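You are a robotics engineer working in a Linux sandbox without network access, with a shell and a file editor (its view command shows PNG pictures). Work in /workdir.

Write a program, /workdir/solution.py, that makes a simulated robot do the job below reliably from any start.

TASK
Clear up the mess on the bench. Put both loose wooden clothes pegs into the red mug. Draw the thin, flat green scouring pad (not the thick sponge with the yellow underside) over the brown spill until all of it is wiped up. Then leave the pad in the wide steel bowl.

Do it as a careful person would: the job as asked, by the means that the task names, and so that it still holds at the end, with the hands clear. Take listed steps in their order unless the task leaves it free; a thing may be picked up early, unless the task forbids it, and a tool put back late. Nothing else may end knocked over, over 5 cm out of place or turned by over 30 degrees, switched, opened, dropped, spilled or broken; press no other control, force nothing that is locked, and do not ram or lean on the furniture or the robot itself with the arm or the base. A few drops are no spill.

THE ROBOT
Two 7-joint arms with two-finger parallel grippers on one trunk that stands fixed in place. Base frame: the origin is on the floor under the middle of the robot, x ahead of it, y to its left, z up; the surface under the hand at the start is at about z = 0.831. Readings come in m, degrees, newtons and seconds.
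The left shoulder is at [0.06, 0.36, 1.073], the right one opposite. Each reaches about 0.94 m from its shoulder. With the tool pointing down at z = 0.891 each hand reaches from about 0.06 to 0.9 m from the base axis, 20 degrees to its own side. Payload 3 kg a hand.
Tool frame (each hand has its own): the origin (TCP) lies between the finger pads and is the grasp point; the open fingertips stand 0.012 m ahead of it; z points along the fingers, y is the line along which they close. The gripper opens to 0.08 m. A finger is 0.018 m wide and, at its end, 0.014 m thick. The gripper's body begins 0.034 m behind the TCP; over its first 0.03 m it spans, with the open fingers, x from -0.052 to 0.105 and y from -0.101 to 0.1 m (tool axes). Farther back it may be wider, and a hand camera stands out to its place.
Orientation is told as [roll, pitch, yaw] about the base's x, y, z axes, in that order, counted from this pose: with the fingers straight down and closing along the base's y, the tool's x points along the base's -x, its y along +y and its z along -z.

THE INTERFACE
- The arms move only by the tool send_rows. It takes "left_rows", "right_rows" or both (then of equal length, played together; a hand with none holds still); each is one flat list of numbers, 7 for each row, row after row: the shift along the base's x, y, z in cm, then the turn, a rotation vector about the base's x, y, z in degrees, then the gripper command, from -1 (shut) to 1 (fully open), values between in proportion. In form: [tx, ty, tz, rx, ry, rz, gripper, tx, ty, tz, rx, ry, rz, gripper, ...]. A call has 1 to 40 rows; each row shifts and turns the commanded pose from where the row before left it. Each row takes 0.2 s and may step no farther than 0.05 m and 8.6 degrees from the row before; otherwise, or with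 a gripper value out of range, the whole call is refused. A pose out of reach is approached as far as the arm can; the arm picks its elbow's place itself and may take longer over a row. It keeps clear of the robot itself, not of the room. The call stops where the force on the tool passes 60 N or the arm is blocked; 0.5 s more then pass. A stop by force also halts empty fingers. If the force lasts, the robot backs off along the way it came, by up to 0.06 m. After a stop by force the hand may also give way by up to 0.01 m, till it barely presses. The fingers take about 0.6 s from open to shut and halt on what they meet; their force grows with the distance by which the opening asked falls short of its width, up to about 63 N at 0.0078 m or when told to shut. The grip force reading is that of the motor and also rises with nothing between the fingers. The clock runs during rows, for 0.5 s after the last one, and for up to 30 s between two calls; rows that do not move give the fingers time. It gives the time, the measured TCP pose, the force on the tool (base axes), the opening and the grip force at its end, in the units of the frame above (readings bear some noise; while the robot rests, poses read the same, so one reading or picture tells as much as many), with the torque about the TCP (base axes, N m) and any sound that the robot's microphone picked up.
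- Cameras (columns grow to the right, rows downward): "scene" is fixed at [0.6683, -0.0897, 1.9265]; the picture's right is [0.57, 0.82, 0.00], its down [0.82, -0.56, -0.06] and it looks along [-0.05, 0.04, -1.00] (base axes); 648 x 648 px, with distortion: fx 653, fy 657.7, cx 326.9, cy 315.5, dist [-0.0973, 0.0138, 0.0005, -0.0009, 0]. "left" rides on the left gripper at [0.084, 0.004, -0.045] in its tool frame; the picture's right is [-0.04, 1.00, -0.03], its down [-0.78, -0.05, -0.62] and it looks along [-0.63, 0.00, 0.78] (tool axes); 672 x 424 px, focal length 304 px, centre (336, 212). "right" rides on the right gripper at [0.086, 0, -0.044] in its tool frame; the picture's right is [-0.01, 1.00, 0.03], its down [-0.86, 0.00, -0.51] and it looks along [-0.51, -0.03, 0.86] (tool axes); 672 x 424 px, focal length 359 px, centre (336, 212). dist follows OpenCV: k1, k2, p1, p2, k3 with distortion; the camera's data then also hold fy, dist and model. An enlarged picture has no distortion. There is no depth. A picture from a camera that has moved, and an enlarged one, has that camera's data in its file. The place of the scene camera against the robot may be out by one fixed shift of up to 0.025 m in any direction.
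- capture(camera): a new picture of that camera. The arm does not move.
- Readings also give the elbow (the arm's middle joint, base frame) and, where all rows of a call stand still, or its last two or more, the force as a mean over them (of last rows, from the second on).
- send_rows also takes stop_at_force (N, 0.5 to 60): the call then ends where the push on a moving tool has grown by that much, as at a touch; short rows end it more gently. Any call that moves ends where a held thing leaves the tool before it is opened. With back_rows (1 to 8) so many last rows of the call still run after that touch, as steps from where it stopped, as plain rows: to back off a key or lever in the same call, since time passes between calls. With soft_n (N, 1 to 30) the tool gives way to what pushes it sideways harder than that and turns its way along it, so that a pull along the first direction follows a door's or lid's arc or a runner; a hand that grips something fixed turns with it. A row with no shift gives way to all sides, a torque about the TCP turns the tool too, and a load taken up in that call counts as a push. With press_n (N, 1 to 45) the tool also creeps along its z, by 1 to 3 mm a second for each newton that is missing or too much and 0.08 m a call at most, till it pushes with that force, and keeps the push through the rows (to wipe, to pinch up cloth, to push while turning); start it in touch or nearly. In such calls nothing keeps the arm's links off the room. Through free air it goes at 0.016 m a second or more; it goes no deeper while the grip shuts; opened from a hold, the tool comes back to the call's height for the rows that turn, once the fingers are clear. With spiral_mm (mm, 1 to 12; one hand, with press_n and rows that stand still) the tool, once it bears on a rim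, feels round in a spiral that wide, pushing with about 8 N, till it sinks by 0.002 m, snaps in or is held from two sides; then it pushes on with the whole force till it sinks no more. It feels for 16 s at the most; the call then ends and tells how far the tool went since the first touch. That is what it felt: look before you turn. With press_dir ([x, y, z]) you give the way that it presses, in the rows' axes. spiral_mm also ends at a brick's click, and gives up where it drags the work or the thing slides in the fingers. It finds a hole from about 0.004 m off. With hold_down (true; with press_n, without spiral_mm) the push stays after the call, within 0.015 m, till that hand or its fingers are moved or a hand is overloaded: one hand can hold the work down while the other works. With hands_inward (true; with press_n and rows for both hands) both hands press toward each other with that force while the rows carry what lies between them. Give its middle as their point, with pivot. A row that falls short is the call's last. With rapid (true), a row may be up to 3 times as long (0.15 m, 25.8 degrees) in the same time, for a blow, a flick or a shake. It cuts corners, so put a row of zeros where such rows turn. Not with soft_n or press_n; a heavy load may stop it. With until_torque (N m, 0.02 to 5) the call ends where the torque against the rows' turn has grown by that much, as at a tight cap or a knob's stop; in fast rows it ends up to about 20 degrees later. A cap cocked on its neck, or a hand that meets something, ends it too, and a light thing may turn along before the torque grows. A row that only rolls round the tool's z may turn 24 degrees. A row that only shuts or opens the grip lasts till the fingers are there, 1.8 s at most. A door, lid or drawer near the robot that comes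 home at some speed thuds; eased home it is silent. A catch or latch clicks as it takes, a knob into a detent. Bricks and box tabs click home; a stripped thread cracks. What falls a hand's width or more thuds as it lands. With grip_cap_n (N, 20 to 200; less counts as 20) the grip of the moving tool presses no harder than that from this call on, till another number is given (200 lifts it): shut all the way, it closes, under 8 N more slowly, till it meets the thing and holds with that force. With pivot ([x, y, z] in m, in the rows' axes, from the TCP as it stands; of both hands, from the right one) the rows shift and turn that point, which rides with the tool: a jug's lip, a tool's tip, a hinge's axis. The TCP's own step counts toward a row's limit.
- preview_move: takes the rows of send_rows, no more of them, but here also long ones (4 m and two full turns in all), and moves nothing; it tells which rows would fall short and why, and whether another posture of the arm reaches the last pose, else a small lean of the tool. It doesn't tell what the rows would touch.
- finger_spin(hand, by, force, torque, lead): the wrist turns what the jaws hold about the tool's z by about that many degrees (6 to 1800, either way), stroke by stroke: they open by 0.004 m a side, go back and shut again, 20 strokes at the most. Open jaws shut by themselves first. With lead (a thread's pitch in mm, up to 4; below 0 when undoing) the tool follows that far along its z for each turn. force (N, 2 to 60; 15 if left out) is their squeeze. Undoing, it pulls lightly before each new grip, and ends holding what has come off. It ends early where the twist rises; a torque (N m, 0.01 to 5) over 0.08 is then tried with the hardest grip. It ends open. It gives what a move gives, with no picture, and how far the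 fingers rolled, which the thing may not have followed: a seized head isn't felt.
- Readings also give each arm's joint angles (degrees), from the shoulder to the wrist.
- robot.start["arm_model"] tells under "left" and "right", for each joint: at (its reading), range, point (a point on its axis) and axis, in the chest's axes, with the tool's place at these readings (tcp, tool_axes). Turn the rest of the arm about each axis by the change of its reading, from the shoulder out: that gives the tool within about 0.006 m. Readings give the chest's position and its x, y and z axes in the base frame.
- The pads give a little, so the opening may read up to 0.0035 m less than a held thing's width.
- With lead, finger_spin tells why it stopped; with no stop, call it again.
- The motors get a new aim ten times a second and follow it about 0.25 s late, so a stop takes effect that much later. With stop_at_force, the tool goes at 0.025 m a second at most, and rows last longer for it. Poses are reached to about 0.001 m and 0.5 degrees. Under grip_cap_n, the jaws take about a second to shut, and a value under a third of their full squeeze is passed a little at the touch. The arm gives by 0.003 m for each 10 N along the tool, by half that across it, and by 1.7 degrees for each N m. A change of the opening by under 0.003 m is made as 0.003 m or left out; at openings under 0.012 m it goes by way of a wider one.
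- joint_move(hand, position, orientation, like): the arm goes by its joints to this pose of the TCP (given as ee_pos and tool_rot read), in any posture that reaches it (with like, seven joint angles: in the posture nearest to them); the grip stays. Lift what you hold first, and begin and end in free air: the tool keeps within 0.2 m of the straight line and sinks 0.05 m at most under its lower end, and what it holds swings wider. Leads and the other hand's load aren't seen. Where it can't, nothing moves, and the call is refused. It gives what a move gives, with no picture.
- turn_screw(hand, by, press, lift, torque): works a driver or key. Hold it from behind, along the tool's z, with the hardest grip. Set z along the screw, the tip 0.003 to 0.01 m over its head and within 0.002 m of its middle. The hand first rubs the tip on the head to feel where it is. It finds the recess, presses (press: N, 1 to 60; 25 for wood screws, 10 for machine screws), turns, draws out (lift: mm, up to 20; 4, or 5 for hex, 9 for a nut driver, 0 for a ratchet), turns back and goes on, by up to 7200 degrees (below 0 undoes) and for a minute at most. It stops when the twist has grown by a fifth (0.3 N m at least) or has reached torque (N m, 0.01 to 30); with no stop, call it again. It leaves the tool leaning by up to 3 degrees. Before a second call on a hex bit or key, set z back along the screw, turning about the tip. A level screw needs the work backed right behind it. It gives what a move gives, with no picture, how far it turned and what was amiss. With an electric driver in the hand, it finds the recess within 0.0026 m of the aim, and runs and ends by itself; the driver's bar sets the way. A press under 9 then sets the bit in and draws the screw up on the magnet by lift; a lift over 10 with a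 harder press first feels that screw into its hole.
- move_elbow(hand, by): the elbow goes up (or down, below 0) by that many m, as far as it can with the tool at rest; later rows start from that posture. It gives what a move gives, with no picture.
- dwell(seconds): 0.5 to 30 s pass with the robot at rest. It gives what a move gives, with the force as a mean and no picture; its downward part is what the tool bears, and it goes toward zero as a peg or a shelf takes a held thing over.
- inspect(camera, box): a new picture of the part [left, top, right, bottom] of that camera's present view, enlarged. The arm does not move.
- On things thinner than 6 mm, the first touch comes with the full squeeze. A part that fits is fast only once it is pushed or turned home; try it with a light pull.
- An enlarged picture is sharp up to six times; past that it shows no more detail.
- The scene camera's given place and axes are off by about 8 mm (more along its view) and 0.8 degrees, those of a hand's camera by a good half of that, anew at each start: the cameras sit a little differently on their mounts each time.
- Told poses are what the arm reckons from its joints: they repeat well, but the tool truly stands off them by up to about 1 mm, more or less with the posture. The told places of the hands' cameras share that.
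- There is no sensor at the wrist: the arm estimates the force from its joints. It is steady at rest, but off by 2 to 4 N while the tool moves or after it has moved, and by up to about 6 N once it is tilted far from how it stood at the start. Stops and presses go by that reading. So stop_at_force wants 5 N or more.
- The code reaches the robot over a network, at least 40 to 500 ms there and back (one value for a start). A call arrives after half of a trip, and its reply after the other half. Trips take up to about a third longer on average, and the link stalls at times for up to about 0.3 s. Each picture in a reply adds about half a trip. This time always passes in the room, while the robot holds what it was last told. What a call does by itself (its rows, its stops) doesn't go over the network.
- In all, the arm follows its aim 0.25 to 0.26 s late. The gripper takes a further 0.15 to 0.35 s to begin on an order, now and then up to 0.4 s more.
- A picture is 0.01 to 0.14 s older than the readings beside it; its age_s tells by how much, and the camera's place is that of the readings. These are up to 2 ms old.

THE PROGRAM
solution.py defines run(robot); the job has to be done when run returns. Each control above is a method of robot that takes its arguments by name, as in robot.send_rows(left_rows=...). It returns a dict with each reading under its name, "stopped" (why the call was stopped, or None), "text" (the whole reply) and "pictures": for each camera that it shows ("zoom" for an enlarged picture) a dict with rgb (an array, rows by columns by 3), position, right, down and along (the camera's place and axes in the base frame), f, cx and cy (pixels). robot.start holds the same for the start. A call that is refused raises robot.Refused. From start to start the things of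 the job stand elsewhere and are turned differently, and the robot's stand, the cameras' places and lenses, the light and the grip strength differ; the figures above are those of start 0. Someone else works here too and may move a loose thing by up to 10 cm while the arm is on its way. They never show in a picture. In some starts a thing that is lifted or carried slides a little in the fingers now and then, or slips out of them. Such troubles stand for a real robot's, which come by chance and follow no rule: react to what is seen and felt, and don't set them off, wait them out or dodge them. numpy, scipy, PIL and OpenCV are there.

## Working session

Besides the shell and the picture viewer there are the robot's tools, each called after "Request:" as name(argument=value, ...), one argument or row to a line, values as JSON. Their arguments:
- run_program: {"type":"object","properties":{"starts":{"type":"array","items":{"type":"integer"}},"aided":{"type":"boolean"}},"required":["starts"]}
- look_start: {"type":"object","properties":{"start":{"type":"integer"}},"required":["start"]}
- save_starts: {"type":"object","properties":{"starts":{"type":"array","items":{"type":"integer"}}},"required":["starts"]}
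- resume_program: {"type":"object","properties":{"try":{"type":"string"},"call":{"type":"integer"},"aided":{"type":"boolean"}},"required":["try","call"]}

Start 0 reads:
t: 0.0
left_ee_pos: [0.5812, 0.191, 1.2082]
left_tool_rot: [0.0, 0.0, 0.0]
left_contact_force: [0.0, 0.0, 0.0]
left_wrist_torque: [0.0, 0.0, 0.0]
left_width: 0.08
left_grip_force: 0.0
left_joint angles: [13.2, -2.7, 4.7, 101.5, 0.2, 81.2, 17.8]
left_elbow: [0.1239, 0.338, 1.3919]
right_ee_pos: [0.5224, -0.2478, 1.1862]
right_tool_rot: [0.0, 0.0, 0.0]
right_contact_force: [0.0, 0.0, 0.0]
right_wrist_torque: [0.0, 0.0, 0.0]
right_width: 0.08
right_grip_force: 0.1
right_joint angles: [6.0, -15.7, 6.8, 118.6, 1.8, 77.0, 12.0]
right_elbow: [0.053, -0.3509, 1.3989]
chest position: [-0.0001, 0.0001, 1.073]
chest axes: [[1.0, 0.0001, 0.0], [-0.0001, 1.0, 0.0], [0.0, 0.0, 1.0]]
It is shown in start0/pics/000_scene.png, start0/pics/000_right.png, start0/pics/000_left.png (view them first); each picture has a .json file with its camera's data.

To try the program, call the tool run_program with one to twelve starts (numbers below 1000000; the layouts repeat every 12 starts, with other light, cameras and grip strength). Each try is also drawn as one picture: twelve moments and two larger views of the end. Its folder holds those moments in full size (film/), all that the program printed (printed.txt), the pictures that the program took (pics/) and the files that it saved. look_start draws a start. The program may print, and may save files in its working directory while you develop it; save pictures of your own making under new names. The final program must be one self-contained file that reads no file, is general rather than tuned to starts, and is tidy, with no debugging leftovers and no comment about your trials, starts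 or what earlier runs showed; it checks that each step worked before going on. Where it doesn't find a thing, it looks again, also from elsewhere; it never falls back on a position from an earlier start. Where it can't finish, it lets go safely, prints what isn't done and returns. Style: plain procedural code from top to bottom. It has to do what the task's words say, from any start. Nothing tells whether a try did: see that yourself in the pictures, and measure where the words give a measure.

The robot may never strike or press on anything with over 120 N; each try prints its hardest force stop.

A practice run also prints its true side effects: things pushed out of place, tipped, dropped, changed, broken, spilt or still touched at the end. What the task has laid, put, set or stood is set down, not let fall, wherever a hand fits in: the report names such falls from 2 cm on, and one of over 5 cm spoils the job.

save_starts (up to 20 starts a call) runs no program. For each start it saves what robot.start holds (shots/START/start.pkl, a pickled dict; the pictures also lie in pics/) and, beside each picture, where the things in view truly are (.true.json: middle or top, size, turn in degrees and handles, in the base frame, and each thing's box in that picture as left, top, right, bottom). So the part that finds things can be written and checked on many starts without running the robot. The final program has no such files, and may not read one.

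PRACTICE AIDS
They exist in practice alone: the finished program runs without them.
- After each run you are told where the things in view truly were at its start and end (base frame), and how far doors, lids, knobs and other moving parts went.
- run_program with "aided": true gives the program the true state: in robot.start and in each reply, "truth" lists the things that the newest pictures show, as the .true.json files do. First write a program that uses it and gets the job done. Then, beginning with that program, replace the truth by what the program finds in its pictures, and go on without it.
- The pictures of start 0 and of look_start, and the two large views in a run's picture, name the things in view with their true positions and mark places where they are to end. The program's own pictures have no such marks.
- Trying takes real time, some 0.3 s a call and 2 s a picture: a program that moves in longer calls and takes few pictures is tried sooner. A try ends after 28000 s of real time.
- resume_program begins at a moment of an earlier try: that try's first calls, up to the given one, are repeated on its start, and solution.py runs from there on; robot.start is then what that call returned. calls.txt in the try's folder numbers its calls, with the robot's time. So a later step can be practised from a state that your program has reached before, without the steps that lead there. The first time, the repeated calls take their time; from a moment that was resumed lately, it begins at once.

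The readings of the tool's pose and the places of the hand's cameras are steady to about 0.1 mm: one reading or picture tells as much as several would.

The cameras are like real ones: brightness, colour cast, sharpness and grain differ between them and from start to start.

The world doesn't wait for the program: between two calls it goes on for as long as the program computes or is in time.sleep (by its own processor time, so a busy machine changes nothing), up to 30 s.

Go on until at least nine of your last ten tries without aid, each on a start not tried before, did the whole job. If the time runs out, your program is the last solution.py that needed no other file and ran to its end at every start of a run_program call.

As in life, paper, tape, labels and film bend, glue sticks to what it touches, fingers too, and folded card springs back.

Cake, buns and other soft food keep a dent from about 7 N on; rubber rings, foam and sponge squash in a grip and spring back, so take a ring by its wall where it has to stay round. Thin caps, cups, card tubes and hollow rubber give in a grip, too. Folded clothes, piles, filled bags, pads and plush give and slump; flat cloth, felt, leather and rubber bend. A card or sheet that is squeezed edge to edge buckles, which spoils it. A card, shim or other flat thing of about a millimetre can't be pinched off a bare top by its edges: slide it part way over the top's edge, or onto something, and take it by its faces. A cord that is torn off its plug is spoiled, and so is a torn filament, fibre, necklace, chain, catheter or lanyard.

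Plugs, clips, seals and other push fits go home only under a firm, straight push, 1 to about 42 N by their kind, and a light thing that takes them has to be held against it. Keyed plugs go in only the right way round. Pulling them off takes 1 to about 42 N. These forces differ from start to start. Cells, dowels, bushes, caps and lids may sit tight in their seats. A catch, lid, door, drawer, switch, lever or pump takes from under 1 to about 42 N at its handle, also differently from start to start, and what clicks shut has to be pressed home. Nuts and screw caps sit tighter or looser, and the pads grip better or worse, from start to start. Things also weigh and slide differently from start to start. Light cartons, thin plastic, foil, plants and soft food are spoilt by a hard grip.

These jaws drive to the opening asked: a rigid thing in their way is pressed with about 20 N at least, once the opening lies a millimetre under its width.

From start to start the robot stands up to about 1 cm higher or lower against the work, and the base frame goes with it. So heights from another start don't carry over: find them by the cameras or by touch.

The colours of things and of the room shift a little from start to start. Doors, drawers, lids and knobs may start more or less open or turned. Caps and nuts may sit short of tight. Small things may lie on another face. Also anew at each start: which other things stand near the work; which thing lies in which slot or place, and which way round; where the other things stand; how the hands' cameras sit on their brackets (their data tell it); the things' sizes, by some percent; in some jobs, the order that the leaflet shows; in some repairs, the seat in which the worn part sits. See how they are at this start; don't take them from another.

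```bash
cd /workdir; ls -laR . | head -50; cat start0/pics/*.json; nproc; python3 -c "import cv2,scipy,numpy;print(cv2.__version__,scipy.__version__,numpy.__version__)"; pip list 2>/dev/null
```

```text
.:
total 16
drwxr-xr-x  4 agent agent 4096 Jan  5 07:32 .
drwxr-xr-x 22 root  root  4096 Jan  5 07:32 ..
drwxr-xr-x  2 agent agent 4096 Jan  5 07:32 pics
drwxr-xr-x  3 agent agent 4096 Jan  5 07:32 start0

./pics:
total 8
drwxr-xr-x 2 agent agent 4096 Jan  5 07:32 .
drwxr-xr-x 4 agent agent 4096 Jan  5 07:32 ..

./start0:
total 12
drwxr-xr-x 3 agent agent 4096 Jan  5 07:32 .
drwxr-xr-x 4 agent agent 4096 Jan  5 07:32 ..
drwxr-xr-x 2 agent agent 4096 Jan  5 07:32 pics

./start0/pics:
total 1320
drwxr-xr-x 2 agent agent   4096 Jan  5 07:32 .
drwxr-xr-x 3 agent agent   4096 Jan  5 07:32 ..
-rw-r--r-- 1 agent agent    198 Jan  1  1970 000_left.json
-rw-r--r-- 1 agent agent 364943 Jan  1  1970 000_left.png
-rw-r--r-- 1 agent agent    200 Jan  1  1970 000_right.json
-rw-r--r-- 1 agent agent 404228 Jan  1  1970 000_right.png
-rw-r--r-- 1 agent agent    276 Jan  1  1970 000_scene.json
-rw-r--r-- 1 agent agent 553754 Jan  1  1970 000_scene.png
{"position": [0.4976, 0.1954, 1.2533], "right": [0.0384, 0.9988, 0.0318], "down": [0.7787, -0.0499, 0.6254], "along": [0.6262, 0.0007, -0.7796], "f": 303.5, "cx": 336.0, "cy": 212.0, "age_s": 0.026}{"position": [0.4357, -0.2484, 1.2325], "right": [0.0127, 0.9995, -0.0288], "down": [0.8586, 0.0039, 0.5127], "along": [0.5126, -0.0312, -0.8581], "f": 358.9, "cx": 336.0, "cy": 212.0, "age_s": 0.023}{"position": [0.6683, -0.0897, 1.9265], "right": [0.5654, 0.8248, 0.0], "down": [0.8231, -0.5643, -0.0632], "along": [-0.0521, 0.0357, -0.998], "f": 653.0, "cx": 326.9, "cy": 315.5, "fy": 657.7, "dist": [-0.0973, 0.0138, 0.0005, -0.0009, 0], "model":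 "radial", "age_s": 0.105}2
4.12.0 1.16.1 2.3.5
```

View /workdir/start0/pics/000_scene.png

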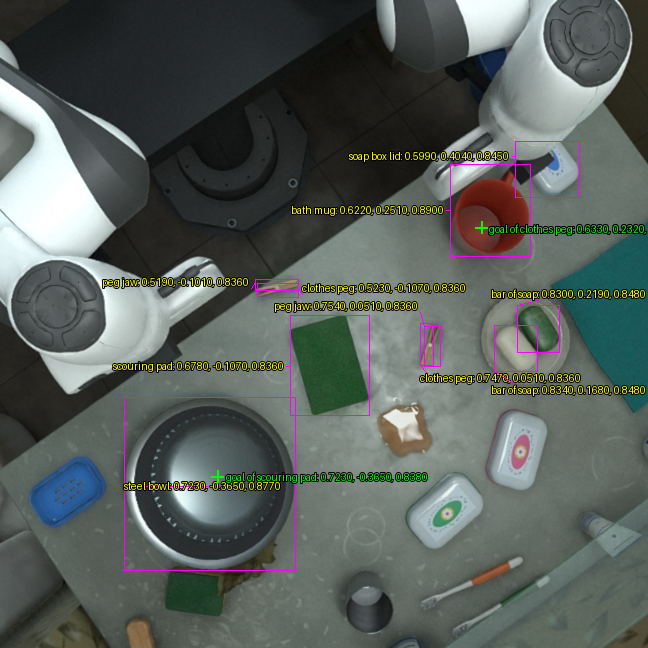

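View /workdir/start0/pics/000_right.png

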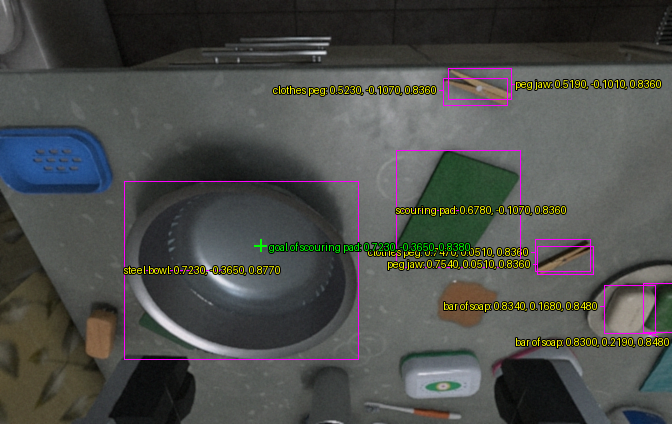

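View /workdir/start0/pics/000_left.png

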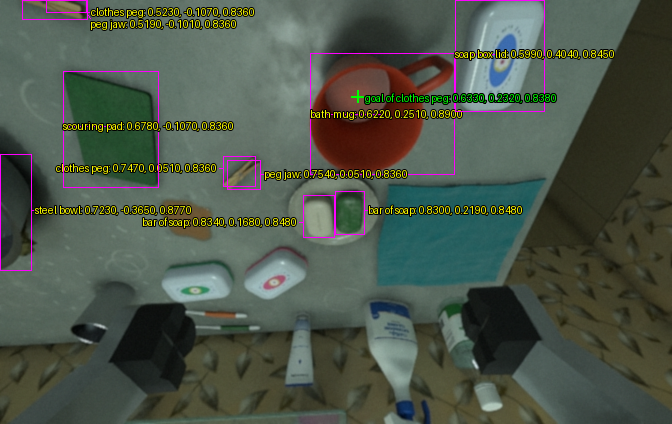

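Request:
save_starts(
  starts=[0,1,2,3,4,5,6,7,8,9,10,11,12,13,14,15,16,17,18,19],
)

```text
shots/0: start.pkl, pics/000_scene.true.json, pics/000_right.true.json, pics/000_left.true.json
shots/1: start.pkl, pics/000_scene.true.json, pics/000_right.true.json, pics/000_left.true.json
shots/2: start.pkl, pics/000_scene.true.json, pics/000_right.true.json, pics/000_left.true.json
shots/3: start.pkl, pics/000_scene.true.json, pics/000_right.true.json, pics/000_left.true.json
shots/4: start.pkl, pics/000_scene.true.json, pics/000_right.true.json, pics/000_left.true.json
shots/5: start.pkl, pics/000_scene.true.json, pics/000_right.true.json, pics/000_left.true.json
shots/6: start.pkl, pics/000_scene.true.json, pics/000_right.true.json, pics/000_left.true.json
shots/7: start.pkl, pics/000_scene.true.json, pics/000_right.true.json, pics/000_left.true.json
shots/8: start.pkl, pics/000_scene.true.json, pics/000_right.true.json, pics/000_left.true.json
shots/9: start.pkl, pics/000_scene.true.json, pics/000_right.true.json, pics/000_left.true.json
shots/10: start.pkl, pics/000_scene.true.json, pics/000_right.true.json, pics/000_left.true.json
shots/11: start.pkl, pics/000_scene.true.json, pics/000_right.true.json, pics/000_left.true.json
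shots/12: start.pkl, pics/000_scene.true.json, pics/000_right.true.json, pics/000_left.true.json
shots/13: start.pkl, pics/000_scene.true.json, pics/000_right.true.json, pics/000_left.true.json
shots/14: start.pkl, pics/000_scene.true.json, pics/000_right.true.json, pics/000_left.true.json
shots/15: start.pkl, pics/000_scene.true.json, pics/000_right.true.json, pics/000_left.true.json
shots/16: start.pkl, pics/000_scene.true.json, pics/000_right.true.json, pics/000_left.true.json
shots/17: start.pkl, pics/000_scene.true.json, pics/000_right.true.json, pics/000_left.true.json
shots/18: start.pkl, pics/000_scene.true.json, pics/000_right.true.json, pics/000_left.true.json
shots/19: start.pkl, pics/000_scene.true.json, pics/000_right.true.json, pics/000_left.true.json
```

```bash
cd /workdir; ls shots/0 shots/0/pics; cat shots/0/pics/000_scene.true.json; echo; python3 -c "
import pickle
s=pickle.load(open('shots/0/start.pkl','rb'))
for k,v in s.items():
    if k!='pictures': print(k,':',v)
for k,v in s['pictures'].items(): print(k,{a:(b if a!='rgb' else b.shape) for a,b in v.items()})
"
mkdir -p w
python3 -c "
import cv2,numpy as np
for j in range(5):
    ims=[cv2.imread(f'shots/{i}/pics/000_scene.png') for i in range(4*j,4*j+4)]
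    cv2.imwrite(f'w/m{j}.png',np.vstack([np.hstack(ims[:2]),np.hstack(ims[2:])]))
"
```

```text
shots/0:
pics
start.pkl

shots/0/pics:
000_left.json
000_left.png
000_left.true.json
000_right.json
000_right.png
000_right.true.json
000_scene.json
000_scene.png
000_scene.true.json
{"time_s": 0.0, "things": [{"name": "clothes peg", "centre": [0.747, 0.051, 0.836], "size": [0.072, 0.009, 0.01], "yaw": -52.0, "tilt": 2, "foot_top_z": [0.831, 0.842], "box": [420, 323, 433, 365]}, {"name": "bath mug", "centre": [0.622, 0.251, 0.89], "size": [0.162, 0.115, 0.118], "yaw": -62.0, "tilt": 0, "foot_top_z": [0.831, 0.949], "box": [450, 164, 530, 256]}, {"name": "clothes peg", "centre": [0.523, -0.107, 0.836], "size": [0.072, 0.009, 0.01], "yaw": 70.0, "tilt": 2, "foot_top_z": [0.831, 0.842], "box": [257, 283, 298, 297]}, {"name": "scouring pad", "centre": [0.678, -0.107, 0.836], "corners": [[0.732, -0.176, 0.837], [0.763, -0.086, 0.837], [0.624, -0.038, 0.834], [0.593, -0.129, 0.835]], "top_z": 0.84, "box": [290, 315, 369, 415]}, {"name": "steel bowl", "centre": [0.723, -0.365, 0.877], "size": [0.266, 0.259, 0.093], "yaw": -180.0, "tilt": 0, "foot_top_z": [0.831, 0.924], "box": [124, 397, 295, 570]}, {"name": "peg jaw", "centre": [0.519, -0.101, 0.836], "moves": "turns", "axis": [0.03, -0.01, 1.0], "pivot": [0.521, -0.107, 0.831], "now": -0.0, "shut_open": [0.0, 14.0], "box": [255, 279, 298, 290]}, {"name": "soap box lid", "centre": [0.599, 0.404, 0.845], "size": [0.126, 0.078, 0.028], "yaw": -180.0, "tilt": 0, "foot_top_z": [0.831, 0.859], "box": [515, 141, 579, 197]}, {"name": "peg jaw", "centre": [0.754, 0.051, 0.836], "moves": "turns", "axis": [-0.02, -0.02, 1.0], "pivot": [0.748, 0.052, 0.831], "now": -0.0, "shut_open": [0.0, 14.0], "box": [424, 326, 440, 366]}, {"name": "bar of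 soap", "centre": [0.83, 0.219, 0.848], "size": [0.081, 0.049, 0.026], "yaw": 178.0, "tilt": 0, "foot_top_z": [0.835, 0.861], "box": [517, 305, 559, 352]}, {"name": "bar of soap", "centre": [0.834, 0.168, 0.848], "size": [0.081, 0.049, 0.026], "yaw": -177.0, "tilt": 0, "foot_top_z": [0.835, 0.861], "box": [494, 325, 537, 371]}]}
stopped : None
text : t: 0.0
left_ee_pos: [0.5812, 0.191, 1.2082]
left_tool_rot: [0.0, 0.0, 0.0]
left_contact_force: [0.0, 0.0, 0.0]
left_wrist_torque: [0.0, 0.0, 0.0]
left_width: 0.08
left_grip_force: 0.0
left_joint angles: [13.2, -2.7, 4.7, 101.5, 0.2, 81.2, 17.8]
left_elbow: [0.1239, 0.338, 1.3919]
right_ee_pos: [0.5224, -0.2478, 1.1862]
right_tool_rot: [0.0, 0.0, 0.0]
right_contact_force: [0.0, 0.0, 0.0]
right_wrist_torque: [0.0, 0.0, 0.0]
right_width: 0.08
right_grip_force: 0.1
right_joint angles: [6.0, -15.7, 6.8, 118.6, 1.8, 77.0, 12.0]
right_elbow: [0.053, -0.3509, 1.3989]
chest position: [-0.0001, 0.0001, 1.073]
chest axes: [[1.0, 0.0001, 0.0], [-0.0001, 1.0, 0.0], [0.0, 0.0, 1.0]]
t : 0.0
left_ee_pos : [0.5812, 0.191, 1.2082]
left_tool_rot : [0.0, 0.0, 0.0]
left_contact_force : [0.0, 0.0, 0.0]
left_wrist_torque : [0.0, 0.0, 0.0]
left_width : 0.08
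left_grip_force : 0.0
left_joint angles : [13.2, -2.7, 4.7, 101.5, 0.2, 81.2, 17.8]
left_elbow : [0.1239, 0.338, 1.3919]
right_ee_pos : [0.5224, -0.2478, 1.1862]
right_tool_rot : [0.0, 0.0, 0.0]
right_contact_force : [0.0, 0.0, 0.0]
right_wrist_torque : [0.0, 0.0, 0.0]
right_width : 0.08
right_grip_force : 0.1
right_joint angles : [6.0, -15.7, 6.8, 118.6, 1.8, 77.0, 12.0]
right_elbow : [0.053, -0.3509, 1.3989]
chest position : [-0.0001, 0.0001, 1.073]
chest axes : [[1.0, 0.0001, 0.0], [-0.0001, 1.0, 0.0], [0.0, 0.0, 1.0]]
arm_model : {'left': {'at': [13.17, -2.66, 4.69, 101.46, 0.2, 81.18, 17.81], 'range': [[-164.0, 164.0], [-99.0, 99.0], [-164.0, 164.0], [6.0, 174.0], [-164.0, 164.0], [-33.0, 179.0], [-209.0, 119.0]], 'point': [[0.06, 0.36, 0.0], [0.06, 0.36, 0.0], [0.0457, 0.3633, 0.3157], [0.1241, 0.3381, 0.3195], [0.4973, 0.2177, 0.3422], [0.4973, 0.2177, 0.3422], [0.5812, 0.1908, 0.2352]], 'axis': [[0.0, 0.0, -1.0], [0.2278, 0.9737, 0.0], [0.0452, -0.0106, -0.9989], [0.3066, 0.9518, 0.0038], [-0.9408, 0.3025, 0.1531], [0.3061, 0.952, 0.0004], [-0.0004, -0.0003, 1.0]], 'slides': [False, False, False, False, False, False, False], 'tcp': [0.5812, 0.1909, 0.1352], 'tool_axes': [[-1.0, 0.0002, -0.0004], [0.0002, 1.0, 0.0003], [0.0004, 0.0003, -1.0]]}, 'right': {'at': [5.96, -15.65, 6.76, 118.57, 1.84, 76.97, 12.03], 'range': [[-164.0, 164.0], [-99.0, 99.0], [-164.0, 164.0], [6.0, 174.0], [-164.0, 164.0], [-33.0, 179.0], [-209.0, 119.0]], 'point': [[0.06, -0.36, 0.0], [0.06, -0.36, 0.0], [-0.0248, -0.3689, 0.3043], [0.0527, -0.351, 0.3264], [0.4361, -0.2663, 0.3202], [0.4361, -0.2663, 0.3202], [0.5222, -0.248, 0.2132]], 'axis': [[0.0, 0.0, 1.0], [-0.1039, 0.9946, 0.0], [-0.2683, -0.028, 0.9629], [-0.216, 0.9759, -0.0318], [0.9528, 0.2035, -0.2253], [-0.209, 0.9779, -0.0005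], [0.0003, -0.0004, -1.0]], 'slides': [False, False, False, False, False, False, False], 'tcp': [0.5223, -0.248, 0.1132], 'tool_axes': [[-1.0, -0.0006, -0.0003], [-0.0006, 1.0, -0.0004], [0.0003, -0.0004, -1.0]]}}
scene {'position': array([ 0.6683, -0.0897,  1.9265]), 'right': array([0.5654, 0.8248, 0.    ]), 'down': array([ 0.8231, -0.5643, -0.0632]), 'along': array([-0.0521,  0.0357, -0.998 ]), 'f': 653.0, 'cx': 326.9, 'cy': 315.5, 'fy': 657.7, 'dist': array([-0.0973,  0.0138,  0.0005, -0.0009,  0.    ]), 'model': 'radial', 'age_s': 0.105, 'rgb': (648, 648, 3)}
right {'position': array([ 0.4357, -0.2484,  1.2325]), 'right': array([ 0.0127,  0.9995, -0.0288]), 'down': array([0.8586, 0.0039, 0.5127]), 'along': array([ 0.5126, -0.0312, -0.8581]), 'f': 358.9, 'cx': 336.0, 'cy': 212.0, 'age_s': 0.023, 'rgb': (424, 672, 3)}
left {'position': array([0.4976, 0.1954, 1.2533]), 'right': array([0.0384, 0.9988, 0.0318]), 'down': array([ 0.7787, -0.0499,  0.6254]), 'along': array([ 6.262e-01,  7.000e-04, -7.796e-01]), 'f': 303.5, 'cx': 336.0, 'cy': 212.0, 'age_s': 0.026, 'rgb': (424, 672, 3)}
```

```bash
cd /workdir; ls . w
```

```text
.:
pics
shots
start0
w

w:
m0.png
m1.png
m2.png
m3.png
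m4.png
```

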